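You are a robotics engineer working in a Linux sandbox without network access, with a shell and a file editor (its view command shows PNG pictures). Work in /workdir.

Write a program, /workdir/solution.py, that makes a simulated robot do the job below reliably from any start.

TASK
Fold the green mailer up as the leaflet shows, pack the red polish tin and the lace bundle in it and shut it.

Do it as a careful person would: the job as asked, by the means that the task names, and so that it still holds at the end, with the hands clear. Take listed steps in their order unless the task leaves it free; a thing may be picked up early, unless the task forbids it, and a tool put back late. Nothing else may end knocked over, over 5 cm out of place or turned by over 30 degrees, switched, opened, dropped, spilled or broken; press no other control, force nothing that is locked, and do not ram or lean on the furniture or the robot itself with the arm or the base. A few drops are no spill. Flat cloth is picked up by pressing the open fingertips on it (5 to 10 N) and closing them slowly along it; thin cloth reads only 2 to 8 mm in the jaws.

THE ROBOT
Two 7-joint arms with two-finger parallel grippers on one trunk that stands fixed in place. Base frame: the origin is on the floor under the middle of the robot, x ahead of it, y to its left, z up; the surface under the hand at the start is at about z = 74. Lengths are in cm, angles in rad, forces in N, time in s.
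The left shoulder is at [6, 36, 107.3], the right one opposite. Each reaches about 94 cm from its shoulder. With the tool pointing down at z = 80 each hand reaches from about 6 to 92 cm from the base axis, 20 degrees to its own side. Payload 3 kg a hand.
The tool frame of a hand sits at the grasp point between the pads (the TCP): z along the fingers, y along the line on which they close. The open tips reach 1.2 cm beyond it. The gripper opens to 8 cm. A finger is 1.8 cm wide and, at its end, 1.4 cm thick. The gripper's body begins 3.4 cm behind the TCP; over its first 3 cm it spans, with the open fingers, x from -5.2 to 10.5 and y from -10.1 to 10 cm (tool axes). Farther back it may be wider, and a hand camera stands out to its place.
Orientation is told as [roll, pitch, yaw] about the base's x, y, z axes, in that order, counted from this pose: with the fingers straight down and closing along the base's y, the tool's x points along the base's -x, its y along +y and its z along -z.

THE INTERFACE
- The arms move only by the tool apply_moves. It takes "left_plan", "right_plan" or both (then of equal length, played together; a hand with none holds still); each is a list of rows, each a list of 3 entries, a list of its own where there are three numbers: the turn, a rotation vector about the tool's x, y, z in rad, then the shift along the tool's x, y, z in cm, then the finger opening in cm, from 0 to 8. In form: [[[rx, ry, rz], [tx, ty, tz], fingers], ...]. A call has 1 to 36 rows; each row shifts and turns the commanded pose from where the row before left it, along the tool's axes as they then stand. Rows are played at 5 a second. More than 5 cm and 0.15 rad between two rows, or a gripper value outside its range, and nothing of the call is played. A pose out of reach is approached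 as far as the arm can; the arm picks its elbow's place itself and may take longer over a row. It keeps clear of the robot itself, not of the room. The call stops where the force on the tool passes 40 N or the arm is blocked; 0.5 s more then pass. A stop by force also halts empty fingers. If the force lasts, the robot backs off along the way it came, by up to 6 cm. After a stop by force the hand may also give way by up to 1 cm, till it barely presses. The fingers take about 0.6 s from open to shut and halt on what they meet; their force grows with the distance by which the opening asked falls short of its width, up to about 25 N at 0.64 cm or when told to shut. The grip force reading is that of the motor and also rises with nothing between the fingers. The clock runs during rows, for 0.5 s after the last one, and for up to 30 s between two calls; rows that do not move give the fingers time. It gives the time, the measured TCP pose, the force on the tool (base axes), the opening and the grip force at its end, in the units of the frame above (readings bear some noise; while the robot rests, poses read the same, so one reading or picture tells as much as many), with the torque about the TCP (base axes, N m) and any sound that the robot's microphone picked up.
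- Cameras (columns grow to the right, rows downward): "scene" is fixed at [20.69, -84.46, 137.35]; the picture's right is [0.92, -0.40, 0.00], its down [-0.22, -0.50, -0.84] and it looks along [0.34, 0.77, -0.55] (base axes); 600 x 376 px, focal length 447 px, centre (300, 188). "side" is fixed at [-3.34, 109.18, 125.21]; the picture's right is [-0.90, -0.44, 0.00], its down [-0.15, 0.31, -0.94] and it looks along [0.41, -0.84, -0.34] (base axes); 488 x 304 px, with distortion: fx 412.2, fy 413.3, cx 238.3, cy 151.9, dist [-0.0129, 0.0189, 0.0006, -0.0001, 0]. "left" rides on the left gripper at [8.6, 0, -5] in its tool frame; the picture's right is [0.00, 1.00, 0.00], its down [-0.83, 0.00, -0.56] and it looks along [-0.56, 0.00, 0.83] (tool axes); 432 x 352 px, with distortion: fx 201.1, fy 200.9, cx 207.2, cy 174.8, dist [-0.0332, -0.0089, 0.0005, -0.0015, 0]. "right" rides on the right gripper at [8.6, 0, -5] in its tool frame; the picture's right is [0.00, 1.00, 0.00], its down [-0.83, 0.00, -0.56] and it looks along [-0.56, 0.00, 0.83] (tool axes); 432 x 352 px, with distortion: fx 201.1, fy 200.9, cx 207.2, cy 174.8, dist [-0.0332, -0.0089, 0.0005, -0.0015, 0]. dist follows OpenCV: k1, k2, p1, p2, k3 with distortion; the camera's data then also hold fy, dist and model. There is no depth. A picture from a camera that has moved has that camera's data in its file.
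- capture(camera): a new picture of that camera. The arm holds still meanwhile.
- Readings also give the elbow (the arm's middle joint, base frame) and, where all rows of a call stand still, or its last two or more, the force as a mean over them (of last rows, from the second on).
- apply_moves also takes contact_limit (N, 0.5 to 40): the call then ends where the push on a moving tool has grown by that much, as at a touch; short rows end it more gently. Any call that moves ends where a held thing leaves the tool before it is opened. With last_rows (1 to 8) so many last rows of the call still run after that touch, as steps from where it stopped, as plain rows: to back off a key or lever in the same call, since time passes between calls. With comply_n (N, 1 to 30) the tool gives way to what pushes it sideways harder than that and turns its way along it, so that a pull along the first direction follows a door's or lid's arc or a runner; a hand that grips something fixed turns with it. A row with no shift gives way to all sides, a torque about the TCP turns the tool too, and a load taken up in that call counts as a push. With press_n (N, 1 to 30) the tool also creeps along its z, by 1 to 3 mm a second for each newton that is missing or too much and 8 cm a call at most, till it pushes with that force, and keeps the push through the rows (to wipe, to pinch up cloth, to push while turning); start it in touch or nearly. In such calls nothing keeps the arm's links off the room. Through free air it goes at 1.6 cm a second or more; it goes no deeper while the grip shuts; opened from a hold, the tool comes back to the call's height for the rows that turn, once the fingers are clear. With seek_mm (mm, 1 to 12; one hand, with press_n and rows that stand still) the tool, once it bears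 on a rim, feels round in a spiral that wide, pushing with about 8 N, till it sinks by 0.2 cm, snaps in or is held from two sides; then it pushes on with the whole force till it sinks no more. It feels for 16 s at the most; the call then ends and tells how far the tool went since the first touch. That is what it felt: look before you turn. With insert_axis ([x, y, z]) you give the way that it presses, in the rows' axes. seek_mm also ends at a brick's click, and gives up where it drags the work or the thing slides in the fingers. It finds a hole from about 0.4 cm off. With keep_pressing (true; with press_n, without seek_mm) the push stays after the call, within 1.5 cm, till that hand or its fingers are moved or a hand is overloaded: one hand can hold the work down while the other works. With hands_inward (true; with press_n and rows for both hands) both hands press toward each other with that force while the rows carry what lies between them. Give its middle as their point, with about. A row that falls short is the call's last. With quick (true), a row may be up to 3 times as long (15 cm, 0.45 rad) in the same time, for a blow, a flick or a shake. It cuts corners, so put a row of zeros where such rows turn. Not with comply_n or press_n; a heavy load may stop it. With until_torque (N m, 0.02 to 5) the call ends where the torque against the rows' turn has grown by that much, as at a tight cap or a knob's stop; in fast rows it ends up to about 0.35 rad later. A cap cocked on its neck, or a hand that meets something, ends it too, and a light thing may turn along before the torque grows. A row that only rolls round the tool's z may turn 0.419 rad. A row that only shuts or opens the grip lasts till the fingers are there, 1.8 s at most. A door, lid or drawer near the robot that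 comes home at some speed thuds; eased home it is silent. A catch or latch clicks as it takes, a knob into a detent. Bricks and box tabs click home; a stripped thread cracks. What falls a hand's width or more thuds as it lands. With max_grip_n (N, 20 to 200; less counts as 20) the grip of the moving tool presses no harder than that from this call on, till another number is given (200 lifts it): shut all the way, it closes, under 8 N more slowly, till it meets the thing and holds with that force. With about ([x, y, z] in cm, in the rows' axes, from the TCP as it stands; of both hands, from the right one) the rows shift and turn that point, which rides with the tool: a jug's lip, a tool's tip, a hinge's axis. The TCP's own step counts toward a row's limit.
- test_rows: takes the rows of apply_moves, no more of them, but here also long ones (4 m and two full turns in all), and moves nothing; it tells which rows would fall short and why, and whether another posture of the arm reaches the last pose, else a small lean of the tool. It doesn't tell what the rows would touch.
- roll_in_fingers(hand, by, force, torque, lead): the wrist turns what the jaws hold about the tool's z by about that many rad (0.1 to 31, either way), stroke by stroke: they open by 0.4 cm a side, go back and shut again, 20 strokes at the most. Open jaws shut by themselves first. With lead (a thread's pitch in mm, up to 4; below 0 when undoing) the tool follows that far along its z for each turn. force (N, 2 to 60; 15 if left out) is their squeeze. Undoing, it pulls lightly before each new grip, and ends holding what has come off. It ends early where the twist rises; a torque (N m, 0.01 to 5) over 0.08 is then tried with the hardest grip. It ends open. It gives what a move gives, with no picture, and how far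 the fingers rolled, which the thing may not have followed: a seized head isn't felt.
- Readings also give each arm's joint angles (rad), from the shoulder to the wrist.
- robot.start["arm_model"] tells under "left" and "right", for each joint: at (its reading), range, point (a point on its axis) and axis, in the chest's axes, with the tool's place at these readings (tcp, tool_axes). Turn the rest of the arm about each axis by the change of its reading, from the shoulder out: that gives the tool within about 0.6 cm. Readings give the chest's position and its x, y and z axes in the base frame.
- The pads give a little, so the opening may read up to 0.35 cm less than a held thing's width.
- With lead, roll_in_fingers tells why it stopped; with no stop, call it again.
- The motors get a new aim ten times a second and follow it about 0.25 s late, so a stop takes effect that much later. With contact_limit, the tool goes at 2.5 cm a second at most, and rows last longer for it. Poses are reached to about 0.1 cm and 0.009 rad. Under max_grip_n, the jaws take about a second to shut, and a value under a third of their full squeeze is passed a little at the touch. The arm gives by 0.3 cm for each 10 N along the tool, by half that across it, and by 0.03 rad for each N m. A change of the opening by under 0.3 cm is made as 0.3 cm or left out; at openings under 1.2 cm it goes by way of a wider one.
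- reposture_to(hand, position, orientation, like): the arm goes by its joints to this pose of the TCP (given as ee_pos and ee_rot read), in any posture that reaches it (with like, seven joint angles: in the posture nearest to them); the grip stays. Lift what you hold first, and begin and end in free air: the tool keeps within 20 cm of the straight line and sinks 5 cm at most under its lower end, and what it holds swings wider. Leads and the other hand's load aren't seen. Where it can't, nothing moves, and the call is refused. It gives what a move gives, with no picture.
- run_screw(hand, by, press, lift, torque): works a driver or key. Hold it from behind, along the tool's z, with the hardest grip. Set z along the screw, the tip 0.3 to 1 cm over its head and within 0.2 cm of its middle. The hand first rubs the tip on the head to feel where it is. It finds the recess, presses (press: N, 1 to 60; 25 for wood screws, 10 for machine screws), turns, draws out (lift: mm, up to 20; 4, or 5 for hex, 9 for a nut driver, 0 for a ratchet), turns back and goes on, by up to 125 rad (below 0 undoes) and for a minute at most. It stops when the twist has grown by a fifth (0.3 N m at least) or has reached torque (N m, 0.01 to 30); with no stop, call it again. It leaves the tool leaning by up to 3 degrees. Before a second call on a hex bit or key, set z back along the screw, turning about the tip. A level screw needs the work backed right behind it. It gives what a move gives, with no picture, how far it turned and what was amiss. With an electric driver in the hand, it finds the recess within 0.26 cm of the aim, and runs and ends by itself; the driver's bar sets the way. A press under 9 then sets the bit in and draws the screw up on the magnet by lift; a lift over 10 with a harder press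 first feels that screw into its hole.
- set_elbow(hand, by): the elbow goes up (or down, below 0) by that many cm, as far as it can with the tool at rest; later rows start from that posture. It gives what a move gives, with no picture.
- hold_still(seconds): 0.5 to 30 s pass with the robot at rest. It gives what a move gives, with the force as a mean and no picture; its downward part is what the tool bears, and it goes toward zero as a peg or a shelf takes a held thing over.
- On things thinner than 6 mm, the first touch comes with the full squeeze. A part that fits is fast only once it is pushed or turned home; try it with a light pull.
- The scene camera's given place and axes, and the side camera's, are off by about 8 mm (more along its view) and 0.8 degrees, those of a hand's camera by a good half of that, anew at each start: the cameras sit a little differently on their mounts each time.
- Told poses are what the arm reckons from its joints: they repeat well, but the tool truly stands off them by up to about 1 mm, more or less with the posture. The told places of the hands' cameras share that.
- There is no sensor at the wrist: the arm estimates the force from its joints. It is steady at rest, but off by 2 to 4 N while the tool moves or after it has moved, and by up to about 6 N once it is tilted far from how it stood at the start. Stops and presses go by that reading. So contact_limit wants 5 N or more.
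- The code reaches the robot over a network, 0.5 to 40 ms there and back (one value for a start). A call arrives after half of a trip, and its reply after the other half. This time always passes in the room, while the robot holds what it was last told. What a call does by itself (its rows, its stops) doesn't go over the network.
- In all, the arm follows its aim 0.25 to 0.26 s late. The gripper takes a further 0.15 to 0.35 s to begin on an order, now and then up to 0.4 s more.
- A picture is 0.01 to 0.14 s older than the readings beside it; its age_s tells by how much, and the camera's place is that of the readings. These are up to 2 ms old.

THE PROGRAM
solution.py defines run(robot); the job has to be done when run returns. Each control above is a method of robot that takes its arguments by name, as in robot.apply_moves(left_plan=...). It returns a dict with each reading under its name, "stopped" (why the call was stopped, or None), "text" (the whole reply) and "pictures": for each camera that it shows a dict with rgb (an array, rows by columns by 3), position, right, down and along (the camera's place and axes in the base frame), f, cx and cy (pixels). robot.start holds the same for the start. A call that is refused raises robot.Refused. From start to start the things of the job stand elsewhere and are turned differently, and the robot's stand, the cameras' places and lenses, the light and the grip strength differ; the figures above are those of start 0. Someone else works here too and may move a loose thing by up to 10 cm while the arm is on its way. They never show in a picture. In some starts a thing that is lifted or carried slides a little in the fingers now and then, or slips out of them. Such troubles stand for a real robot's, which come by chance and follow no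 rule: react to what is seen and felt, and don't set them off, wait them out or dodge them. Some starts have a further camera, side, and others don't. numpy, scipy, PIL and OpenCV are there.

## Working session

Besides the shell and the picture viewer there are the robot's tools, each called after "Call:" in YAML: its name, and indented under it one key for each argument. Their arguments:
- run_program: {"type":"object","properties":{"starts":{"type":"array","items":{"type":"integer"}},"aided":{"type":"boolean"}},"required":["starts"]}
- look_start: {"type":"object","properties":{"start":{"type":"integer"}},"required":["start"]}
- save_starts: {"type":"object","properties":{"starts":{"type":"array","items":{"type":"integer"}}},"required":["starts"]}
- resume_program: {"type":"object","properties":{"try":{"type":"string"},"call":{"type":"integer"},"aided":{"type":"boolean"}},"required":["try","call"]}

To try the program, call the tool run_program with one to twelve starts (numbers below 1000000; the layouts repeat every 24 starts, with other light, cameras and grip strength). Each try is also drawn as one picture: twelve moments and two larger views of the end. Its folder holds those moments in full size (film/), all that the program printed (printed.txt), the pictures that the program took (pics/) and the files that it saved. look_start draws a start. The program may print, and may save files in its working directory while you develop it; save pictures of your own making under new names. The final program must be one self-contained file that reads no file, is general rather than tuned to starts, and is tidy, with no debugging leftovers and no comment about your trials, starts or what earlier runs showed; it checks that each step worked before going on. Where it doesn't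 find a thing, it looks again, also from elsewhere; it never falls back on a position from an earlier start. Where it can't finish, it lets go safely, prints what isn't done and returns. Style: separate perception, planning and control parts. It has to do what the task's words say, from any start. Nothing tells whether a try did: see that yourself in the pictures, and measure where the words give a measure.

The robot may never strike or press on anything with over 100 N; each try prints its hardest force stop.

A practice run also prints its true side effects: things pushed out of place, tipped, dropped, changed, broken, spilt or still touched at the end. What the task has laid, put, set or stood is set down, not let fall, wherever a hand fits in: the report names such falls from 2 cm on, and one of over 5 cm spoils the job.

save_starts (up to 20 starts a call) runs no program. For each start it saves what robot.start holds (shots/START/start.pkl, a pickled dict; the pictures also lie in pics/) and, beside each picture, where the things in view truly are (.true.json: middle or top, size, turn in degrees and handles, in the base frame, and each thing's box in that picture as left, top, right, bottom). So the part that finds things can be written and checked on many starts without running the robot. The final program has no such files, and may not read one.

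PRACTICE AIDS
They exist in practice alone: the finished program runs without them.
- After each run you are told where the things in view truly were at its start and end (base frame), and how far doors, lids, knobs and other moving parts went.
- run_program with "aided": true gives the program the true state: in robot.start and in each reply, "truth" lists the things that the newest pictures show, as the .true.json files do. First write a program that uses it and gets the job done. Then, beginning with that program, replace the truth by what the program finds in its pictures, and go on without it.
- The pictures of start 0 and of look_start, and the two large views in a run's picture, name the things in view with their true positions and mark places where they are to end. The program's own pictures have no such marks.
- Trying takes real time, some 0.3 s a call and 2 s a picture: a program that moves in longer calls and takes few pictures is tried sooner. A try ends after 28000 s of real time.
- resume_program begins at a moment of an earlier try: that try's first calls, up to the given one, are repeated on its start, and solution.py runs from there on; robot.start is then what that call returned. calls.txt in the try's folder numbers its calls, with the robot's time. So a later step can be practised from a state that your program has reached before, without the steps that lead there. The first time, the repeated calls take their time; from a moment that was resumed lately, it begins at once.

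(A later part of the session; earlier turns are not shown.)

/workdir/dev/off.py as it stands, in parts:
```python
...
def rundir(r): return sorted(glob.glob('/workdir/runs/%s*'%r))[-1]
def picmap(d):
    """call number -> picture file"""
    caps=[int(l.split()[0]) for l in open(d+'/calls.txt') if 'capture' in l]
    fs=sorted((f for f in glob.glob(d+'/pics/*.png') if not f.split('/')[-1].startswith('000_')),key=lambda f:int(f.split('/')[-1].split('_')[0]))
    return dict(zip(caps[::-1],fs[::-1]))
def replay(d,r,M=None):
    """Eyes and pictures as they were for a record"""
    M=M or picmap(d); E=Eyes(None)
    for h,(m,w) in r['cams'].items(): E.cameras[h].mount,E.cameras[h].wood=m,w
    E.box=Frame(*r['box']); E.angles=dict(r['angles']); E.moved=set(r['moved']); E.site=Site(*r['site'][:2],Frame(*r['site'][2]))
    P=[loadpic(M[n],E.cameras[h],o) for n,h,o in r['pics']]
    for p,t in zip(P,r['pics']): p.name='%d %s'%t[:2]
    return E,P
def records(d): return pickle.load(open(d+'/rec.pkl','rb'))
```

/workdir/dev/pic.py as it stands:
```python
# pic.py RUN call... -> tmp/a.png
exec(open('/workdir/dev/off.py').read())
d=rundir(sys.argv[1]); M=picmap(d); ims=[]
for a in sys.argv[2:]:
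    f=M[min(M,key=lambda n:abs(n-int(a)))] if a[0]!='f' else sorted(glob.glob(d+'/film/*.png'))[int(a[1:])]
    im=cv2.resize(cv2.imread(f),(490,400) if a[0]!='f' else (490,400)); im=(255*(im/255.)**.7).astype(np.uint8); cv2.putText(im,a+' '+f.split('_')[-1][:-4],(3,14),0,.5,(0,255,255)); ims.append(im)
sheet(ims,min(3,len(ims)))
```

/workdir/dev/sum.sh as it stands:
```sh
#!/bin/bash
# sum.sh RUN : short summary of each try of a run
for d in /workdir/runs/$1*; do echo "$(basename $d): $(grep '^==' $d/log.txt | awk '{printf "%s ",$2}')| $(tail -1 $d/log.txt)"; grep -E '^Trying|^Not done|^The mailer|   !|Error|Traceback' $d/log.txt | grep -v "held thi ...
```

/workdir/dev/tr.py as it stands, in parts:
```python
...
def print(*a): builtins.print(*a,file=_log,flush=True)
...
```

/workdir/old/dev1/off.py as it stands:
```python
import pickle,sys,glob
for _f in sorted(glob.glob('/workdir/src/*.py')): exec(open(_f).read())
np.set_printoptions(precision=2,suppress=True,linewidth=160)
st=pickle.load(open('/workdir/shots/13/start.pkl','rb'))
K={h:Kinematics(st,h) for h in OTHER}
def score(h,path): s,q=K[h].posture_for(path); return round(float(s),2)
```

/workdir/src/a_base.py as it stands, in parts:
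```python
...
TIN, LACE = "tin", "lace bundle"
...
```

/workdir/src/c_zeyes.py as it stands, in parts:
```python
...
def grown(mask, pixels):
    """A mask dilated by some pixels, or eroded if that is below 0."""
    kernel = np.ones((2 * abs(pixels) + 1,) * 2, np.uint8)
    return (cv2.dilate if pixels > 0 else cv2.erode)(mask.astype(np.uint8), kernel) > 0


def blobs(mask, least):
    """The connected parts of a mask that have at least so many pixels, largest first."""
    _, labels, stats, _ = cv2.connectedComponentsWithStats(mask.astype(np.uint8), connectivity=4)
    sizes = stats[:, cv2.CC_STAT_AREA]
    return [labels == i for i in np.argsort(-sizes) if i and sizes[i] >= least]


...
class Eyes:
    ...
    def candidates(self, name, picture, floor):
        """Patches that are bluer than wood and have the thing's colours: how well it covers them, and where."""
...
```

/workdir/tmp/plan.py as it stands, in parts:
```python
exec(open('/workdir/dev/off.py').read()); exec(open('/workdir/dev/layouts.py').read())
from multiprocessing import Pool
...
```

Call:
run_program:
  starts: [13,4,21,16,9,7]
  aided: true

```text
start 13: the program ran to its end; ended at 933 s after 575 calls; force stops 1, the hardest at 40 N; side effects: none; picture: runs/084_start13/film.png
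truly, at the start (base frame, cm): green mailer middle [51.3, 9.3, 74.1], turned -83.0 degrees; red polish tin middle [58.0, 37.8, 75.0], turned -47.0 degrees; green mailer inside top [51.7, 9.4, 74.3], turned -83.0 degrees; lace bundle middle [46.5, -24.9, 74.8], turned -71.0 degrees; green mailer right back ear middle [61.3, -1.5, 74.1], turned to 0.0 degrees (shut 90.0, open 0.0); green mailer right inner wall middle [53.7, -10.4, 74.1], turned to 0.0 degrees (shut 90.0, open 0.0); green mailer right wall top middle [53.3, -7.0, 74.1], turned to 0.0 degrees (shut 90.0, open 0.0); green mailer right lid wing middle [70.0, 0.5, 74.1], turned to 0.0 degrees (shut 90.0, open 0.0); green mailer right outer wall middle [52.8, -3.6, 74.1], turned to -0.0 degrees (shut 90.0, open 0.0); green mailer left inner wall middle [48.8, 29.1, 74.1], turned to 0.0 degrees (shut 90.0, open 0.0); green mailer left wall top middle [49.2, 25.7, 74.1], turned to 0.0 degrees (shut 90.0, open 0.0); green mailer left back ear middle [58.4, 22.3, 74.1], turned to 0.0 degrees (shut 90.0, open 0.0); green mailer left outer wall middle [49.7, 22.2, 74.1], turned to -0.0 degrees (shut 90.0, open 0.0); leaflet middle [84.8, -32.5, 87.3], turned -77.0 degrees; green mailer left lid wing middle [67.3, 22.4, 74.1], turned to 0.0 degrees (shut 90.0, open 0.0); green mailer right front ear middle [44.1, -3.6, 74.1], turned to -0.0 degrees (shut 90.0, open 0.0)
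truly, at the end (base frame, cm): green mailer middle [50.2, 11.1, 74.1], turned -97.0 degrees; red polish tin middle [49.0, 14.7, 75.3], turned -54.0 degrees; green mailer inside top [50.6, 11.1, 74.3], turned -97.0 degrees; lace bundle middle [49.9, 8.5, 75.1], turned -158.0 degrees; green mailer left wall top middle [51.4, 20.6, 80.5], turned to 87.5 degrees (shut 90.0, open 0.0); green mailer left front ear middle [48.3, 21.0, 77.2], turned to 89.5 degrees (shut 90.0, open 0.0); green mailer left outer wall middle [51.5, 20.9, 77.3], turned to 89.6 degrees (shut 90.0, open 0.0); green mailer left lid wing middle [51.4, 19.7, 77.9], turned to 90.8 degrees (shut 90.0, open 0.0); green mailer left inner wall middle [51.4, 20.2, 77.4], turned to 91.8 degrees (shut 90.0, open 0.0); green mailer left back ear middle [54.5, 20.2, 77.1], turned to 89.5 degrees (shut 90.0, open 0.0); green mailer lid middle [50.2, 11.1, 80.2], turned to 91.3 degrees (shut 90.0, open 0.0); green mailer front wall middle [44.6, 11.9, 77.3], turned to 89.2 degrees (shut 90.0, open 0.0); green mailer tuck flap middle [44.9, 11.8, 77.2], turned to 88.3 degrees (shut 90.0, open 0.0); green mailer right wall top middle [49.0, 1.7, 80.5], turned to 87.0 degrees (shut 90.0, open 0.0)
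truly, parts that move: green mailer right back ear turns from 90 (shut) to 0 (open) degrees: 0 at the start, -31.1 to 157.4 on the way, 89.5 at the end; green mailer right inner wall turns from 90 (shut) to 0 (open) degrees: 0 at the start, 0 to 133 on the way, 92.3 at the end; green mailer right wall top turns from 90 (shut) to 0 (open) degrees: 0 at the start, -0.1 to 90.2 on the way, 87 at the end; green mailer right lid wing turns from 90 (shut) to 0 (open) degrees: 0 at the start, 0 to 172 on the way, 91.8 at the end; green mailer right outer wall turns from 90 (shut) to 0 (open) degrees: -0 at the start, -1 to 90.5 on the way, 89.6 at the end; green mailer left inner wall turns from 90 (shut) to 0 (open) degrees: 0 at the start, 0 to 123.1 on the way, 91.8 at the end; green mailer left wall top turns from 90 (shut) to 0 (open) degrees: 0 at the start, 0 to 90.4 on the way, 87.5 at the end; green mailer left back ear turns from 90 (shut) to 0 (open) degrees: 0 at the start, -31.1 to 142.9 on the way, 89.5 at the end

start 4: the program ran to its end; ended at 441 s after 273 calls; force stops 0; side effects: none; picture: runs/084_start4/film.png
truly, at the start (base frame, cm): green mailer middle [58.8, 7.1, 74.1], turned -69.0 degrees; red polish tin middle [69.5, 38.4, 75.0], turned 158.0 degrees; green mailer inside top [59.1, 7.3, 74.3], turned -69.0 degrees; lace bundle middle [57.2, -29.5, 74.8], turned -106.0 degrees; green mailer right inner wall middle [65.7, -11.5, 74.1], turned to 0.0 degrees (shut 90.0, open 0.0); green mailer right wall top middle [64.5, -8.3, 74.1], turned to 0.0 degrees (shut 90.0, open 0.0); green mailer right front ear middle [54.9, -7.1, 74.1], turned to -0.0 degrees (shut 90.0, open 0.0); green mailer right outer wall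 middle [63.3, -5.0, 74.1], turned to -0.0 degrees (shut 90.0, open 0.0); green mailer right back ear middle [71.1, -1.1, 74.1], turned to 0.0 degrees (shut 90.0, open 0.0); leaflet middle [93.4, -29.8, 87.3], turned -100.0 degrees; green mailer front wall middle [50.5, 4.1, 74.1], turned to 0.0 degrees (shut 90.0, open 0.0); green mailer right lid wing middle [79.0, 2.9, 74.1], turned to 0.0 degrees (shut 90.0, open 0.0); green mailer back wall middle [67.0, 10.2, 74.1], turned to -0.0 degrees (shut 90.0, open 0.0)
truly, at the end (base frame, cm): green mailer middle [52.6, 9.4, 74.2], turned -57.0 degrees; red polish tin middle [69.8, 42.0, 75.0], turned 158.0 degrees; green mailer inside top [53.0, 9.6, 74.3], turned -57.0 degrees; lace bundle middle [58.0, -35.7, 74.8], turned -106.0 degrees; green mailer left lid wing middle [59.8, 27.1, 80.6], turned to 0.2 degrees (shut 90.0, open 0.0); green mailer tuck flap middle [71.5, 21.5, 85.1], turned to 0.8 degrees (shut 90.0, open 0.0); green mailer left back ear middle [53.0, 23.9, 75.8], turned to 0.1 degrees (shut 90.0, open 0.0)
truly, parts that move: green mailer right inner wall turns from 90 (shut) to 0 (open) degrees: 0 at the start, 0 to 51.1 on the way, 27.3 at the end; green mailer right wall top turns from 90 (shut) to 0 (open) degrees: 0 at the start, 0 to 16.8 on the way, 5.4 at the end; green mailer right front ear turns from 90 (shut) to 0 (open) degrees: -0 at the start, -0 to 1.4 on the way, 1 at the end; green mailer right outer wall turns from 90 (shut) to 0 (open) degrees: -0 at the start, -0.1 to 18.7 on the way, 6 at the end; green mailer right back ear turns from 90 (shut) to 0 (open) degrees: 0 at the start, 0 to 1.4 on the way, 1.1 at the end; green mailer front wall turns from 90 (shut) to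 0 (open) degrees: 0 at the start, 0 to 14.9 on the way, 2.2 at the end; green mailer right lid wing turns from 90 (shut) to 0 (open) degrees: 0 at the start, 0 to 1.2 on the way, 1.1 at the end; green mailer back wall turns from 90 (shut) to 0 (open) degrees: -0 at the start, -0.4 to 81.4 on the way, 33 at the end

start 21: the program ran to its end; ended at 385 s after 223 calls; force stops 1, the hardest at 46 N; side effects: none; picture: runs/084_start21/film.png
truly, at the start (base frame, cm): green mailer middle [55.3, 9.7, 74.1], turned 63.0 degrees; red polish tin middle [62.4, 41.3, 75.0], turned -95.0 degrees; green mailer inside top [54.9, 9.9, 74.3], turned 63.0 degrees; lace bundle middle [36.3, -34.9, 74.8], turned 18.0 degrees; green mailer left front ear middle [57.6, -4.9, 74.1], turned to -0.0 degrees (shut 90.0, open 0.0); green mailer left inner wall middle [46.2, -8.0, 74.1], turned to 0.0 degrees (shut 90.0, open 0.0); green mailer left wall top middle [47.8, -4.9, 74.1], turned to 0.0 degrees (shut 90.0, open 0.0); green mailer left outer wall middle [49.4, -1.8, 74.1], turned to -0.0 degrees (shut 90.0, open 0.0); leaflet middle [74.1, -35.2, 87.3], turned -81.0 degrees; green mailer front wall middle [63.1, 5.8, 74.1], turned to 0.0 degrees (shut 90.0, open 0.0); green mailer left back ear middle [42.1, 3.0, 74.1], turned to 0.0 degrees (shut 90.0, open 0.0); green mailer right inner wall middle [64.4, 27.5, 74.1], turned to 0.0 degrees (shut 90.0, open 0.0); green mailer right back ear middle [53.0, 24.4, 74.1], turned to 0.0 degrees (shut 90.0, open 0.0); green mailer right wall top middle [62.8, 24.4, 74.1], turned to 0.0 degrees (shut 90.0, open 0.0); green mailer right lid wing middle [44.8, 27.5, 74.1], turned to 0.0 degrees (shut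 90.0, open 0.0); green mailer right outer wall middle [61.2, 21.3, 74.1], turned to -0.0 degrees (shut 90.0, open 0.0)
truly, at the end (base frame, cm): green mailer middle [46.7, 8.0, 74.1], turned -46.0 degrees; red polish tin middle [61.2, 48.1, 75.0], turned -95.0 degrees; green mailer inside top [47.0, 8.3, 74.3], turned -46.0 degrees; lace bundle middle [36.3, -34.9, 74.8], turned 18.0 degrees; green mailer left lid wing middle [51.7, 28.1, 74.2], turned to 0.0 degrees (shut 90.0, open 0.0); green mailer left back ear middle [44.6, 22.7, 74.2], turned to 0.1 degrees (shut 90.0, open 0.0); green mailer left inner wall middle [33.2, 22.0, 76.0], turned to 21.6 degrees (shut 90.0, open 0.0); green mailer tuck flap middle [65.2, 25.8, 74.2], turned to -0.0 degrees (shut 90.0, open 0.0); green mailer left wall top middle [35.3, 19.9, 74.2], turned to 10.3 degrees (shut 90.0, open 0.0); green mailer lid middle [59.3, 20.1, 74.2], turned to 0.0 degrees (shut 90.0, open 0.0); green mailer right front ear middle [48.8, -6.6, 74.2], turned to 1.3 degrees (shut 90.0, open 0.0); green mailer left outer wall middle [37.7, 17.4, 74.2], turned to 0.3 degrees (shut 90.0, open 0.0); leaflet middle [74.1, -35.2, 87.3], turned -81.0 degrees
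truly, parts that move: green mailer left front ear turns from 90 (shut) to 0 (open) degrees: -0 at the start, -0 to 0.1 on the way, 0.1 at the end; green mailer left inner wall turns from 90 (shut) to 0 (open) degrees: 0 at the start, 0 to 36.1 on the way, 21.6 at the end; green mailer left wall top turns from 90 (shut) to 0 (open) degrees: 0 at the start, 0 to 21.4 on the way, 10.3 at the end; green mailer left outer wall turns from 90 (shut) to 0 (open) degrees: -0 at the start, -0 to 6.4 on the way, 0.3 at the end; green mailer front wall turns from 90 (shut) to 0 (open) degrees: 0 at the start, 0 to 0.1 on the way, 0.1 at the end; green mailer left back ear turns from 90 (shut) to 0 (open) degrees: 0 at the start, -0.1 to 0.1 on the way, 0.1 at the end; green mailer right inner wall turns from 90 (shut) to 0 (open) degrees: 0 at the start, 0 to 0.4 on the way, 0.4 at the end; green mailer right back ear turns from 90 (shut) to 0 (open) degrees: 0 at the start, 0 to 1 on the way, 1 at the end

start 16: the program ran to its end; ended at 332 s after 211 calls; force stops 1, the hardest at 40 N; side effects: none; picture: runs/084_start16/film.png
truly, at the start (base frame, cm): green mailer middle [44.8, 4.0, 74.1], turned -105.0 degrees; red polish tin middle [38.6, 31.1, 75.0], turned -117.0 degrees; green mailer inside top [45.2, 3.9, 74.3], turned -105.0 degrees; lace bundle middle [30.0, -27.7, 74.8], turned -136.0 degrees; green mailer left inner wall middle [49.9, 23.3, 74.1], turned to 0.0 degrees (shut 90.0, open 0.0); green mailer left wall top middle [49.0, 19.9, 74.1], turned to 0.0 degrees (shut 90.0, open 0.0); green mailer left back ear middle [56.3, 13.4, 74.1], turned to 0.0 degrees (shut 90.0, open 0.0); green mailer left outer wall middle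 [48.1, 16.6, 74.1], turned to -0.0 degrees (shut 90.0, open 0.0); leaflet middle [65.7, -38.3, 87.3], turned -72.0 degrees; green mailer left lid wing middle [64.5, 10.2, 74.1], turned to 0.0 degrees (shut 90.0, open 0.0); green mailer left front ear middle [39.5, 17.8, 74.1], turned to -0.0 degrees (shut 90.0, open 0.0); green mailer back wall middle [53.3, 1.7, 74.1], turned to -0.0 degrees (shut 90.0, open 0.0); green mailer right lid wing middle [58.8, -11.1, 74.1], turned to 0.0 degrees (shut 90.0, open 0.0); green mailer lid middle [61.7, -0.5, 74.1], turned to -0.0 degrees (shut 90.0, open 0.0); green mailer right back ear middle [50.1, -9.8, 74.1], turned to 0.0 degrees (shut 90.0, open 0.0); green mailer front wall middle [36.3, 6.3, 74.1], turned to 0.0 degrees (shut 90.0, open 0.0)
truly, at the end (base frame, cm): green mailer middle [40.7, 19.7, 77.2], turned -59.0 degrees; red polish tin middle [40.2, 48.1, 75.0], turned -117.0 degrees; green mailer inside top [41.1, 19.9, 77.1], turned -59.0 degrees; lace bundle middle [36.6, -36.5, 74.8], turned -135.0 degrees; green mailer left inner wall middle [31.4, 36.9, 78.7], turned to 12.5 degrees (shut 90.0, open 0.0); green mailer left wall top middle [32.4, 33.9, 77.6], turned to 8.2 degrees (shut 90.0, open 0.0); green mailer left lid wing middle [49.2, 37.7, 74.2], turned to 0.0 degrees (shut 90.0, open 0.0); green mailer left outer wall middle [34.1, 30.8, 77.4], turned to 3.5 degrees (shut 90.0, open 0.0); green mailer left front ear middle [28.3, 26.1, 81.9], turned to 0.7 degrees (shut 90.0, open 0.0); green mailer left back ear middle [41.1, 34.0, 74.2], turned to -0.0 degrees (shut 90.0, open 0.0); green mailer lid middle [54.9, 28.3, 74.2], turned to 0.2 degrees (shut 90.0, open 0.0); green mailer front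 wall middle [34.4, 15.8, 82.0], turned to 1.3 degrees (shut 90.0, open 0.0); green mailer back wall middle [47.5, 23.8, 74.2], turned to 32.3 degrees (shut 90.0, open 0.0); green mailer tuck flap middle [61.9, 32.6, 74.2], turned to 1.3 degrees (shut 90.0, open 0.0); green mailer right front ear middle [40.8, 5.7, 81.9], turned to 0.6 degrees (shut 90.0, open 0.0); leaflet middle [65.4, -38.7, 87.3], turned -72.0 degrees
truly, parts that move: green mailer left inner wall turns from 90 (shut) to 0 (open) degrees: 0 at the start, 0 to 27.3 on the way, 12.5 at the end; green mailer left wall top turns from 90 (shut) to 0 (open) degrees: 0 at the start, 0 to 21.5 on the way, 8.2 at the end; green mailer left back ear turns from 90 (shut) to 0 (open) degrees: 0 at the start, -3.9 to 0.1 on the way, -0 at the end; green mailer left outer wall turns from 90 (shut) to 0 (open) degrees: -0 at the start, -0 to 15.6 on the way, 3.5 at the end; green mailer left lid wing turns from 90 (shut) to 0 (open) degrees: 0 at the start, 0 to 0 on the way, 0 at the end; green mailer left front ear turns from 90 (shut) to 0 (open) degrees: -0 at the start, -0 to 0.7 on the way, 0.7 at the end; green mailer back wall turns from 90 (shut) to 0 (open) degrees: -0 at the start, -0.4 to 80.4 on the way, 32.3 at the end; green mailer right lid wing turns from 90 (shut) to 0 (open) degrees: 0 at the start, 0 to 0.4 on the way, 0.4 at the end

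start 9: the program ran to its end; ended at 1439 s after 985 calls; force stops 2, the hardest at 40 N; side effects: none; picture: runs/084_start9/film.png
truly, at the start (base frame, cm): green mailer middle [56.8, -2.3, 74.1], turned -161.0 degrees; red polish tin middle [35.7, 28.0, 75.0], turned 171.0 degrees; green mailer inside top [56.9, -2.6, 74.3], turned -161.0 degrees; lace bundle middle [46.5, -35.4, 74.8], turned -51.0 degrees; green mailer right lid wing middle [52.1, -22.4, 74.1], turned to 0.0 degrees (shut 90.0, open 0.0); green mailer right back ear middle [48.3, -14.4, 74.1], turned to 0.0 degrees (shut 90.0, open 0.0); green mailer lid middle [62.5, -18.8, 74.1], turned to -0.0 degrees (shut 90.0, open 0.0); green mailer tuck flap middle [65.2, -26.6, 74.1], turned to -0.0 degrees (shut 90.0, open 0.0); green mailer back wall middle [59.7, -10.6, 74.1], turned to -0.0 degrees (shut 90.0, open 0.0); green mailer right outer wall middle [44.5, -6.5, 74.1], turned to -0.0 degrees (shut 90.0, open 0.0); green mailer right wall top middle [41.2, -7.7, 74.1], turned to 0.0 degrees (shut 90.0, open 0.0); green mailer right inner wall middle [38.0, -8.8, 74.1], turned to 0.0 degrees (shut 90.0, open 0.0); green mailer left front ear middle [65.3, 9.9, 74.1], turned to -0.0 degrees (shut 90.0, open 0.0); green mailer left lid wing middle [72.9, -15.2, 74.1], turned to 0.0 degrees (shut 90.0, open 0.0); green mailer front wall middle [53.9, 6.0, 74.1], turned to 0.0 degrees (shut 90.0, open 0.0); green mailer left back ear middle [71.0, -6.5, 74.1], turned to 0.0 degrees (shut 90.0, open 0.0)
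truly, at the end (base frame, cm): green mailer middle [53.7, 7.5, 74.1], turned -86.0 degrees; red polish tin middle [36.7, 47.9, 75.0], turned 171.0 degrees; green mailer inside top [54.1, 7.6, 74.3], turned -86.0 degrees; lace bundle middle [54.1, 4.6, 75.1], turned 32.0 degrees; green mailer left lid wing middle [58.5, 18.9, 86.0], turned to 0.1 degrees (shut 90.0, open 0.0); green mailer right lid wing middle [60.1, -3.1, 86.0], turned to 0.5 degrees (shut 90.0, open 0.0); green mailer left wall top middle [53.0, 17.0, 80.5], turned to 88.2 degrees (shut 90.0, open 0.0); green mailer right wall top middle [54.4, -2.0, 80.5], turned to 87.6 degrees (shut 90.0, open 0.0); green mailer tuck flap middle [59.3, 7.9, 94.2], turned to 0.9 degrees (shut 90.0, open 0.0); green mailer left front ear middle [49.8, 16.8, 77.2], turned to 89.5 degrees (shut 90.0, open 0.0); green mailer left outer wall middle [52.9, 17.3, 77.3], turned to 89.6 degrees (shut 90.0, open 0.0); green mailer right front ear middle [51.2, -2.2, 77.2], turned to 89.5 degrees (shut 90.0, open 0.0)
truly, parts that move: green mailer right lid wing turns from 90 (shut) to 0 (open) degrees: 0 at the start, 0 to 0.5 on the way, 0.5 at the end; green mailer right back ear turns from 90 (shut) to 0 (open) degrees: 0 at the start, -33.2 to 163.4 on the way, 89.5 at the end; green mailer lid turns from 90 (shut) to 0 (open) degrees: -0 at the start, -0.7 to 10.5 on the way, 0.3 at the end; green mailer tuck flap turns from 90 (shut) to 0 (open) degrees: -0 at the start, -0 to 3.8 on the way, 0.9 at the end; green mailer back wall turns from 90 (shut) to 0 (open) degrees: -0 at the start, -0.4 to 150.7 on the way, 89.8 at the end; green mailer right outer wall turns from 90 (shut) to 0 (open) degrees: -0 at the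 start, -1.5 to 90.5 on the way, 89.6 at the end; green mailer right wall top turns from 90 (shut) to 0 (open) degrees: 0 at the start, -2.9 to 88.7 on the way, 87.6 at the end; green mailer right inner wall turns from 90 (shut) to 0 (open) degrees: 0 at the start, 0 to 135 on the way, 91.7 at the end

start 7: the program ran to its end; ended at 123 s after 93 calls; force stops 0; side effects: none; picture: runs/084_start7/film.png
truly, at the start (base frame, cm): green mailer middle [51.4, -6.1, 74.1], turned -106.0 degrees; red polish tin middle [32.7, 30.9, 75.0], turned -167.0 degrees; green mailer inside top [51.8, -6.3, 74.3], turned -106.0 degrees; lace bundle middle [31.3, -23.5, 74.8], turned -19.0 degrees; leaflet middle [72.3, -48.1, 87.3], turned -106.0 degrees; green mailer left inner wall middle [57.0, 13.0, 74.1], turned to 0.0 degrees (shut 90.0, open 0.0); green mailer right lid wing middle [65.1, -21.6, 74.1], turned to 0.0 degrees (shut 90.0, open 0.0); green mailer left wall top middle [56.0, 9.7, 74.1], turned to 0.0 degrees (shut 90.0, open 0.0); green mailer right back ear middle [56.4, -20.1, 74.1], turned to 0.0 degrees (shut 90.0, open 0.0); green mailer left outer wall middle [55.0, 6.3, 74.1], turned to -0.0 degrees (shut 90.0, open 0.0); green mailer left front ear middle [46.4, 7.8, 74.1], turned to -0.0 degrees (shut 90.0, open 0.0); green mailer right inner wall middle [45.9, -25.3, 74.1], turned to 0.0 degrees (shut 90.0, open 0.0); green mailer right wall top middle [46.8, -22.0, 74.1], turned to 0.0 degrees (shut 90.0, open 0.0); green mailer right outer wall middle [47.8, -18.6, 74.1], turned to -0.0 degrees (shut 90.0, open 0.0); green mailer left back ear middle [63.1, 3.0, 74.1], turned to 0.0 degrees (shut 90.0, open 0.0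); green mailer lid middle [68.2, -11.0, 74.1], turned to -0.0 degrees (shut 90.0, open 0.0)
truly, at the end (base frame, cm): green mailer middle [51.4, -6.1, 74.1], turned -106.0 degrees; red polish tin middle [32.7, 30.9, 75.0], turned -167.0 degrees; green mailer inside top [51.8, -6.3, 74.3], turned -106.0 degrees; lace bundle middle [31.3, -23.5, 74.8], turned -19.0 degrees; green mailer right inner wall middle [45.9, -25.3, 74.1], turned to 0.0 degrees (shut 90.0, open 0.0); green mailer right wall top middle [46.8, -22.0, 74.1], turned to 0.0 degrees (shut 90.0, open 0.0); green mailer right outer wall middle [47.8, -18.6, 74.1], turned to -0.0 degrees (shut 90.0, open 0.0); green mailer right back ear middle [56.4, -20.1, 74.1], turned to 0.0 degrees (shut 90.0, open 0.0); green mailer right front ear middle [39.7, -15.2, 74.1], turned to -0.0 degrees (shut 90.0, open 0.0); green mailer right lid wing middle [65.1, -21.6, 74.1], turned to 0.0 degrees (shut 90.0, open 0.0); leaflet middle [72.3, -48.1, 87.3], turned -106.0 degrees
truly, parts that move: green mailer left inner wall turns from 90 (shut) to 0 (open) degrees: 0 at the start, 0 to 0 on the way, 0 at the end; green mailer right lid wing turns from 90 (shut) to 0 (open) degrees: 0 at the start, 0 to 0 on the way, 0 at the end; green mailer left wall top turns from 90 (shut) to 0 (open) degrees: 0 at the start, 0 to 0 on the way, 0 at the end; green mailer right back ear turns from 90 (shut) to 0 (open) degrees: 0 at the start, 0 to 0 on the way, 0 at the end; green mailer left outer wall turns from 90 (shut) to 0 (open) degrees: -0 at the start, -0 to -0 on the way, -0 at the end; green mailer left front ear turns from 90 (shut) to 0 (open) degrees: -0 at the start, -0 to -0 on the way, -0 at the end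; green mailer right inner wall turns from 90 (shut) to 0 (open) degrees: 0 at the start, 0 to 0 on the way, 0 at the end; green mailer right wall top turns from 90 (shut) to 0 (open) degrees: 0 at the start, 0 to 0 on the way, 0 at the end
```

```bash
cd /workdir; dev/sum.sh 084
```

```text
084_start13: 0 51 148 168 206 247 313 355 404 445 482 510 523 549 | end 575 t933 peak20
       ! 121  11 (left hand):  at 40 N 
    The mailer is folded, packed and shut.
084_start16: 0 50 187 195 202 | end 211 t332 peak4
       ! 130 left hand out of reach, approached as far as the arm can
       ! 131 left hand out of reach, approached as far as the arm can
       ! 132 left hand out of reach, approached as far as the arm can
       ! 133 left hand out of reach, approached as far as the arm can
       ! 134 left hand out of reach, approached as far as the arm can
       ! 162  4 (left hand):  at 40 N 
    Trying to raise the front wall: the left hand cannot reach its work.
    Trying to raise the front wall: the mailer does not look as it should.
    Trying to raise the front wall: the mailer does not look as it should.
    Not done: raise the front wall, raise the back wall, fold the left ears in, lock the left wall, fold the right ears in, lock the r
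084_start21: 0 51 104 192 | end 223 t385 peak17
       ! 98  8 (right hand):  at 46 N 
    Trying to break the back crease: the right hand was stopped:  8 (right hand):  at 46 N 
       ! 135 right hand out of reach, approached as far as the arm can
       ! 136 right hand out of reach, approached as far as the arm can
       ! 167 right hand out of reach, approached as far as the arm can
       ! 186 left hand out of reach, approached as far as the arm can
    Trying to break the back crease: the left hand was stopped: left hand out of reach, approached as far as the arm can.
       ! 215 left hand out of reach, approached as far as the arm can
    Trying to break the back crease: the left hand was stopped: left hand out of reach, approached as far as the arm can.
    Not done: break the back crease, raise the front wall, raise the back wall, fold the left ears in, lock the left wall, fold the ri
084_start4: 0 54 160 177 224 | end 273 t441 peak15
       ! 171 right hand out of reach, approached as far as the arm can
    Trying to raise the front wall: the right hand was stopped: right hand out of reach, approached as far as the arm can.
       ! 175 right hand out of reach, approached as far as the arm can
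       ! 176 right hand out of reach, approached as far as the arm can
       ! 218 right hand out of reach, approached as far as the arm can
    Trying to raise the front wall: the right hand was stopped: right hand out of reach, approached as far as the arm can.
       ! 222 right hand out of reach, approached as far as the arm can
       ! 223 right hand out of reach, approached as far as the arm can
       ! 265 right hand out of reach, approached as far as the arm can
    Trying to raise the front wall: the right hand was stopped: right hand out of reach, approached as far as the arm can.
       ! 269 right hand out of reach, approached as far as the arm can
       ! 270 right hand out of reach, approached as far as the arm can
    Not done: raise the front wall, raise the back wall, fold the left ears in, lock the left wall, fold the right ears in, lock the r
084_start7: 0 52 65 78 | end 93 t123 peak2
       ! 61 left hand out of reach, approached as far as the arm can
    Trying to break the back crease: the left hand was stopped: left hand out of reach, approached as far as the arm can.
       ! 74 left hand out of reach, approached as far as the arm can
    Trying to break the back crease: the left hand was stopped: left hand out of reach, approached as far as the arm can.
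       ! 87 left hand out of reach, approached as far as the arm can
    Trying to break the back crease: the left hand was stopped: left hand out of reach, approached as far as the arm can.
    Not done: break the back crease, raise the front wall, raise the back wall, fold the left ears in, lock the left wall, fold the ri
084_start9: 0 50 245 263 303 344 432 455 536 578 612 652 759 870 | end 985 t1439 peak5
       ! 197 right hand out of reach, approached as far as the arm can
       ! 201 right hand out of reach, approached as far as the arm can
       ! 205 right hand out of reach, approached as far as the arm can
       ! 220  4 (left hand):  at 40 N 
       ! 267 right hand out of reach, approached as far as the arm can
       ! 268 right hand out of reach, approached as far as the arm can
    Trying to lock the left wall: it did not hold.
       ! 449  10 (left hand):  at 40 N 
    Trying to lock the left wall: the left hand was stopped:  10 (left hand):  at 40 N 
    Trying to pack the tin: the tin could not be gripped.
    Trying to pack the tin: the tin could not be gripped.
    Trying to pack the tin: the tin could not be gripped.
    Not done: pack the tin, fold the tuck flap, fold the left wing, fold the right wing, shut the lid
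```

```bash
cd /workdir; echo 7; sed -n '/^5[2-9] \|^6[0-4] /p' runs/084_start7/detail.txt | cut -c1-150; echo 4; grep -E 'site' runs/084_start4/log.txt; sed -n '/^16[0-9] \|^17[0-6] /p' runs/084_start4/detail.txt | cut -c1-150; echo 9;  sed -n '/^== 652/,/^== 759/p' runs/084_start9/log.txt | head -14 | cut -c1-120
```

```text
7
53 park:1279/release  box0.0,-0.0,0  
54 park:1279/release  box0.0,0.0,0  
55 fly:1295/look  box0.0,-0.0,0  
58 park:1279/pick  box0.0,0.0,0  
59 park:1279/fly  box0.0,0.0,0  
60 reposture:1300/fly  box0.0,0.0,0  
61 fly:1295/pick L*(-27.5,31.4,14.4)F[1 0 0]/8.00  box0.1,0.0,0  
62 release:1424/let_go L*(-27.6,31.5,18.9)F[ 1  0 -2]/8.00  box0.1,0.0,0  
63 rise:1274/park  box0.0,0.0,0  
64 park:1279/release  box0.0,0.0,0  
4
  site [ 42.  -59.5] [102.   77.5] (83.9,-28.0,-10) (52.0,10.0,32) (52.0,10.0,27) (52.0,10.0,42) (53.0,8.0,2) (56.0,8.0,2) (56.0,8.0,2) (56.0,8.0,2)
161 fly:1295/look R(0.1,-19.1,4.2)F[ 1  0 -1]/0.29  box0.1,-0.2,0  
164 park:1279/fly R(0.1,-19.2,4.2)F[ 1 -1  0]/0.29  box0.0,-0.2,0  
165 reposture:1300/fly R(0.1,-19.2,4.2)F[1 0 0]/0.29  box0.0,-0.2,0  
166 fly:1295/raise_front_wall R(0.1,-19.2,4.2)F[ 1  0 -2]/0.29  box0.1,-0.2,0  
167 raise_front_wall:1542/<module> R*(3.5,-19.1,6.7)F[2 1 0]/0.29 bw=35 box1.2,-0.1,0 tilt35 
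168 raise_front_wall:1543/<module> L*(-10.1,5.6,14.8)F[-1  2  0]/4.97 R(3.5,-19.1,6.7)F[ 1  0 -1]/0.29  box1.1,-0.2,0 tilt35 
169 raise_front_wall:1544/<module> L*(-6.3,5.7,10.1)F[-1  1  0]/4.97 R(3.5,-19.1,6.7)F[1 0 0]/0.29  box1.1,-0.1,0 tilt35 
170 pinch:1243/raise_front_wall L*(-6.3,5.7,10.2)F[-2  3  0]/0.29 R(3.4,-19.1,6.7)F[ 1  0 -1]/0.29 fw=14 box1.1,-0.2,0 tilt36 
171 raise_front_wall:1552/<module> L(-6.3,5.7,10.2)F[-1  2  2]/0.29 R*(3.5,-19.2,6.8)F[ 1 -2 -1]/4.97 riw=27 rwt=6 box1.1,-0.2,0 tilt36 
172 release:1424/let_go L*(-9.2,5.7,13.7)F[ 1  1 -2]/3.00 R(3.5,-19.2,6.8)F[0 1 0]/4.97 fw=1 box1.2,-0.2,0 tilt35 
173 rise:1274/park R(3.5,-19.2,6.8)F[ 1 -1 -2]/4.97  box1.2,-0.2,0 tilt35 
174 park:1279/release R(3.5,-19.2,6.8)F[ 2  0 -1]/4.97  box1.2,-0.2,0 tilt35 
175 release:1424/let_go R*(3.6,-19.3,7.0)F[ 0  0 -2]/5.66  box1.2,-0.2,0 tilt35 
176 rise:1274/park R*(3.4,-19.3,24.5)F[ 1 -1 -1]/5.66 lid=-1 bw=33 box0.2,0.1,1  
9
== 652 pack the tin t1067 peak3
  658 see -0.13,-0.12,0.4 w0.00  |  | (53.7,7.5,4) 
  contents (1, -1) 24
  668 tin (36.7,47.9,171) z1.0 err None
  689 tin (36.7,47.9,171) z1.0 err None
  708 tin (36.7,47.9,171) z1.0 err None
  729 tin (36.7,47.9,171) z1.0 err None
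  748 tin (36.7,47.9,171) z1.0 err None
Trying to pack the tin: the tin could not be gripped.
== 759 pack the tin t1184 peak4
```

```bash
cd /workdir && export OMP_NUM_THREADS=1; python dev/pic.py 084_start9 668 432 ; sed -n '/^39[0-9] \|^40[0-9] \|^41[0-2] /p' runs/084_start9/detail.txt | sed 's/ R(.*\/0.[23][0-9]//; s/<module>//' | cut -c1-125; sed -n '/^3[5-8][0-9] /p' runs/084_start9/detail.txt | sed 's/ R(.*\/0.[23][0-9]//; s/<module>//' | cut -c1-140 | tail -22
```

```text
390 bear_down:1267/lock_side L*(-1.1,9.5,3.4)F[-1  2 28]/1.12 liw=111 lwt=66 box-0.3,0.0,-0  
391 lock_side:1695/fold_side L*(-1.0,9.6,3.5)F[ 0 -4  3]/1.98 liw=112 lwt=59 box-0.3,0.2,-1  
392 lock_side:1696/fold_side L*(-0.9,9.4,3.8)F[ 0 -4 -1]/1.98 liw=110 box-0.2,0.2,-1  
393 lock_side:1689/fold_side L*(-0.9,9.5,3.7)F[-1 -1  2]/0.90 liw=120 box-0.2,0.1,-1  
394 lock_side:1690/fold_side L*(-0.9,9.5,3.8)F[0 0 1]/1.01  box-0.3,0.1,-1  
395 bear_down:1267/lock_side L*(-0.9,9.5,3.7)F[0 0 4]/0.97  box-0.3,0.1,-1  
396 bear_down:1267/lock_side L*(-1.0,9.6,3.6)F[3 0 3]/0.97  box-0.3,0.1,-1  
397 bear_down:1267/lock_side L*(-1.0,9.5,3.5)F[-1  4  7]/0.97 liw=118 lwt=61 box-0.3,0.0,-1  
398 bear_down:1267/lock_side L*(-1.0,9.5,3.5)F[-1  2 10]/1.01  box-0.3,0.0,-1  
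399 bear_down:1267/lock_side L*(-1.0,9.5,3.4)F[-2  2 15]/1.01 liw=114 lwt=64 box-0.3,0.0,-1  
400 bear_down:1267/lock_side L*(-1.0,9.5,3.4)F[-1  1 19]/1.04  box-0.3,0.0,-1  
401 bear_down:1267/lock_side L*(-1.0,9.5,3.4)F[-2  2 24]/1.04 liw=111 lwt=67 bw=82 box-0.3,0.0,-1  
402 bear_down:1267/lock_side L*(-1.0,9.5,3.4)F[-1  1 28]/1.04 liw=109 lwt=69 box-0.3,0.0,-1  
403 lock_side:1695/fold_side L*(-1.0,9.6,3.5)F[-1 -6  0]/2.05 lwt=61 box-0.2,0.1,-1  
404 lock_side:1696/fold_side L*(-0.9,9.5,3.7)F[-1 -3  0]/2.05 liw=108 box-0.2,0.2,-1  
405 lock_side:1689/fold_side L*(-0.9,9.5,3.7)F[-1  0  0]/0.90 liw=118 box-0.2,0.0,-1  
406 lock_side:1690/fold_side L*(-0.9,9.6,3.7)F[ 0 -1 -1]/0.97 liw=119 lwt=60 box-0.2,0.1,-1  
407 bear_down:1267/lock_side L*(-0.9,9.5,3.7)F[1 2 3]/0.97  box-0.3,0.1,-1  
408 bear_down:1267/lock_side L*(-1.0,9.5,3.6)F[2 3 5]/0.97  box-0.3,0.0,-1  
409 bear_down:1267/lock_side L*(-1.0,9.5,3.5)F[2 4 6]/0.97  box-0.3,0.0,-1  
410 bear_down:1267/lock_side L*(-1.0,9.5,3.5)F[3 2 9]/0.97 liw=117 lwt=62 box-0.3,0.0,-0  
411 bear_down:1267/lock_side L*(-1.0,9.5,3.4)F[ 5  1 14]/0.97 liw=111 lwt=68 box-0.3,0.0,-1  
412 bear_down:1267/lock_side L*(-1.0,9.5,3.4)F[ 3  3 17]/1.01  box-0.3,0.0,-1  
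368 fold_side:1662/ L*(-0.8,8.9,4.6)F[ 1 -3 11]/2.20 liw=123 low=90 lwt=33 lfe=90 box-0.2,0.0,-1  
369 lock_side:1689/fold_side L*(-0.8,9.2,4.3)F[ 2 -1  9]/1.58 lwt=43 lbe=90 bw=78 box-0.2,0.1,-1  
370 lock_side:1690/fold_side L*(-0.8,9.4,4.3)F[ 1  2 -1]/1.33 lwt=48 box-0.2,0.1,-1  
371 bear_down:1267/lock_side L*(-0.8,9.4,4.2)F[ 0 -1 14]/1.22 lwt=50 bw=80 box-0.2,0.1,-1  
372 bear_down:1267/lock_side L*(-1.0,9.5,4.1)F[ 3  0 16]/1.15 lwt=53 box-0.2,0.1,-1  
373 bear_down:1267/lock_side L*(-1.2,9.6,3.6)F[ 3 -2  9]/0.97 liw=122 lwt=57 box-0.3,0.1,-1  
374 bear_down:1267/lock_side L*(-1.2,9.6,3.6)F[-1 -2  2]/0.90 lwt=58 box-0.3,0.1,-1  stopped in row 1 (left hand): the held thing left the t
375 bear_down:1267/lock_side L*(-1.2,9.6,3.6)F[-4  2 17]/0.90  box-0.3,0.1,-1  
376 bear_down:1267/lock_side L*(-1.2,9.6,3.6)F[-7  4 20]/0.90 liw=120 bw=81 box-0.3,0.0,-1  
377 bear_down:1267/lock_side L*(-1.1,9.5,3.6)F[-11   6  27]/0.90 lwt=59 box-0.2,-0.0,-1  
378 bear_down:1267/lock_side L*(-1.1,9.5,3.6)F[-11   6  29]/0.90  box-0.2,-0.0,-1  
379 lock_side:1695/fold_side L*(-1.1,9.5,3.6)F[-2 -4  0]/2.02 liw=117 lwt=53 box-0.2,0.2,-1  
380 lock_side:1696/fold_side L*(-0.9,9.5,3.7)F[-2 -4 -2]/2.02 liw=114 lwt=55 box-0.2,0.2,-1  
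381 lock_side:1689/fold_side L*(-0.9,9.6,3.7)F[-2  0  0]/0.90 liw=121 lwt=58 box-0.2,0.1,-1  
382 lock_side:1690/fold_side L*(-0.9,9.5,3.8)F[0 0 0]/1.08 lwt=55 box-0.3,0.1,-1  
383 bear_down:1267/lock_side L*(-1.0,9.5,3.7)F[0 2 5]/1.04 lwt=57 box-0.3,0.1,-1  
384 bear_down:1267/lock_side L*(-1.0,9.5,3.6)F[2 4 7]/1.04 liw=120 box-0.3,0.1,-1  
385 bear_down:1267/lock_side L*(-1.0,9.5,3.5)F[3 0 9]/1.01 lwt=58 box-0.3,0.1,-1  
386 bear_down:1267/lock_side L*(-1.0,9.5,3.5)F[ 3  1 13]/1.01  box-0.3,0.1,-1  
387 bear_down:1267/lock_side L*(-1.0,9.5,3.5)F[ 2  4 16]/1.01 liw=118 lwt=60 box-0.3,0.1,-1  
388 bear_down:1267/lock_side L*(-1.1,9.5,3.4)F[ 0  5 22]/1.04 liw=115 lwt=63 box-0.3,0.1,-1  
389 bear_down:1267/lock_side L*(-1.1,9.5,3.4)F[ 0  5 24]/1.08 liw=114 lwt=64 box-0.3,0.1,-0  
```

View /workdir/tmp/a.png

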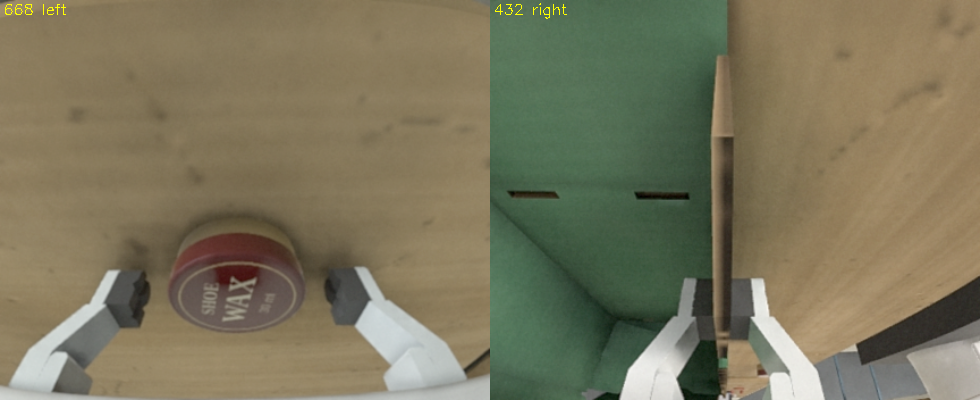

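```bash
cd /workdir && export OMP_NUM_THREADS=1; sed -n '/^== 303/,/^== 536/p' runs/084_start9/log.txt | cut -c1-120; sed -n '/^34[4-9] \|^35[0-9] \|^36[0-8] /p' runs/084_start9/detail.txt | sed 's/ R(.*\/0.[23][0-9]//; s/<module>//; s/box.*//' | grep = | cut -c1-120; echo; sed -n '/^44[3-9] /p' runs/084_start9/detail.txt | sed 's/ R(.*\/0.[23][0-9]//; s/<module>//; s/box.*//' | cut -c1-120
cat > tmp/l.py <<'E'
exec(open('/workdir/dev/off.py').read())
d=rundir('084_start9'); M=picmap(d)
for r in records(d):
    if r['kind']=='find' and r['pics'][0][0] in (662,664,666,668):
        E,P=replay(d,r,M); p=P[0]
        level = np.minimum(np.maximum(p.redness, 0.0) - p.yellowness - 0.12, p.redness + 0.36)
        for b in blobs(grown(grown(grown((level>0)&p.free, 1), -2), 1), 200): print(p.name,b.sum(),np.percentile(p.redness[b],(10,30,50,70,90)),np.percentile(p.yellowness[b],(10,50,90)),[round(c[0],2) for c in E.candidates(TIN,p,0)])
E
python tmp/l.py
```

```text
== 303 fold the left ears in t484 peak27
  308 see -0.07,-0.00,0.0 w0.01  | rwt=1 riw=10 | (46.0,9.8,32) 
  319 see 0.20,-0.10,1.1 w0.00  | fw=89 bw=82 | (53.1,8.0,2)  R[-2 -1 -2]/0.29
  344 see 0.22,-0.13,1.0 w0.00 lbe+5 | bw=71 lfe=82 lbe=75 | (53.1,8.0,2)  R[-2 -1 -3]/0.29
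== 344 lock the left wall t567 peak4
  347 see 0.21,-0.15,1.1 w0.00 lbe+5 |  | (53.1,8.0,2)  R[-1  0 -3]/0.29
  353 see 0.22,-0.18,0.9 w0.00 lbe+5 | bw=84 | (53.1,8.0,2)  R[-1  1 -2]/0.29
   ! 374 stopped in row 1 (left hand): the held thing left the tool; the commanded pose is now the measured one
  432 see 0.36,-0.15,0.7 w0.00 rfe-6 liw+16 | bw=81 lfe=86 liw=70 | (53.0,7.9,2)  R[-1  1 -1]/0.29
Trying to lock the left wall: it did not hold.
== 432 lock the left wall t702 peak32
  435 see 0.32,-0.13,1.2 w0.00 rfe-7 rlw+6 |  | (53.0,7.9,2)  R[ 0  1 -1]/0.29
  441 see 0.33,-0.19,1.1 w0.00 rfe-7 rlw+6 lid-5 |  | (53.1,8.0,2)  R[ 0  1 -1]/0.29
   ! 449 stopped in row 10 (left hand): the force on the tool passed its limit at 40 N (the readings are from after the
Trying to lock the left wall: the left hand was stopped: stopped in row 10 (left hand): the force on the tool passed its
== 455 lock the left wall t743 peak29
  460 see 0.07,-0.07,0.1 w0.00 rlw+5 lid-6 rfe-7 liw+15 | fw=57 bw=78 liw=67 | (53.8,7.9,4) 
  470 see 0.37,-0.19,1.1 w0.00 rfe-7 rlw+6 lid-6 liw+15 lbe+14 | fw=89 | (53.8,7.9,4)  R[-2  2  0]/0.29
  476 see 0.35,-0.24,1.2 w0.00 rfe-8 rlw+6 lid-6 | bw=84 | (53.8,7.9,4)  R[-1  0 -1]/0.29
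   ! 516 stopped in row 1 (left hand): the held thing left the tool; the commanded pose is now the measured one
   ~ 529 heard: click, click
  536 see 0.36,-0.24,1.5 w0.00 rfe-9 rlw+7 | bw=88 lfe=90 liw=91 | (53.9,7.7,4)  R[ 0  1 -2]/0.29
== 536 fold the right ears in t863 peak34
349 right_back_wall:1642/fold_side L*(5.1,3.9,22.2)F[-1 -1  0]/7.99 lid=1 bw=86 
351 fly:1295/look bw=84 
356 fly:1295/raise_side bw=83 
358 raise_side:1674/fold_side L(-0.8,22.3,5.0)F[ 0 -1  0]/7.99 R*(-6.1,-7.5,6.7)F[-1  2 -2]/0.29 fw=83 
359 raise_side:1675/fold_side L*(-0.9,18.3,5.1)F[-1 -1  0]/7.99 lwt=-0 low=-2 
360 raise_side:1676/fold_side L(-0.9,18.3,5.0)F[ 0 -2  0]/7.99 R*(-6.1,-6.7,4.5)F[ 0  0 -2]/0.29 liw=4 lwt=4 low=10 fw=8
361 raise_side:1677/fold_side L*(-0.9,19.0,5.2)F[ 1 -3  0]/1.51 liw=5 lwt=6 low=22 
362 pinch:1243/raise_side L*(-0.9,19.3,5.0)F[ 0 -6  0]/0.29 liw=28 lwt=15 low=10 
363 raise_side:1679/fold_side L*(-0.8,15.7,4.4)F[-1  6  2]/0.29 liw=88 low=3 
364 raise_side:1680/fold_side L*(-0.9,8.3,11.7)F[-1  2 -4]/0.29 liw=17 lwt=2 low=90 lfe=90 lbe=90 bw=77 
365 raise_side:1682/fold_side L*(-0.9,7.7,9.4)F[ 1 -1  3]/0.00 liw=82 lwt=12 low=77 lfe=88 lbe=86 
366 fold_side:1660/ L*(-0.9,7.7,9.2)F[ 0 -2  1]/0.00 liw=87 low=70 lbe=84 
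367 fold_side:1661/ L*(-0.8,9.9,7.5)F[ 0 -1  2]/3.85 lwt=8 liw=71 low=87 lbe=88 
368 fold_side:1662/ L*(-0.8,8.9,4.6)F[ 1 -3 11]/2.20 liw=123 low=90 lwt=33 lfe=90 

443 reposture:1300/fly bw=82 
444 fly:1295/fold_side  
445 fold_side:1658/ L*(-1.0,10.9,10.2)F[-1 -1  0]/0.00 low=48 lbe=78 
446 fold_side:1659/ L*(-1.0,7.9,9.2)F[ 0 -2  1]/0.00 bw=80 
447 fold_side:1660/ L*(-1.1,7.9,9.0)F[ 0 -2  1]/0.00  
448 fold_side:1661/ L*(-1.0,10.2,8.5)F[-4  3 28]/3.53 lwt=44 liw=68 low=83 lfe=89 lbe=88 bw=78 
449 fold_side:1662/ L*(-0.8,8.7,7.9)F[-1  0 -1]/3.53 lwt=45 liw=69 low=90 lbe=91 
662 left 5781 [-0.18 -0.16 -0.15 -0.14 -0.11] [-0.34 -0.26 -0.19] [np.float64(0.97)]
662 left 3350 [0.02 0.11 0.17 0.2  0.37] [-0.3  -0.24 -0.13] [np.float64(0.97)]
662 left 2403 [-0.28 -0.25 -0.24 -0.23 -0.16] [-0.4  -0.38 -0.27] [np.float64(0.97)]
664 left 6163 [0.02 0.11 0.16 0.24 0.62] [-0.31 -0.25 -0.12] [np.float64(0.97)]
666 left 6149 [0.03 0.11 0.16 0.24 0.62] [-0.31 -0.25 -0.11] [np.float64(0.97)]
668 left 8981 [-0.03  0.02  0.06  0.3   0.63] [-0.32 -0.26 -0.12] []
```

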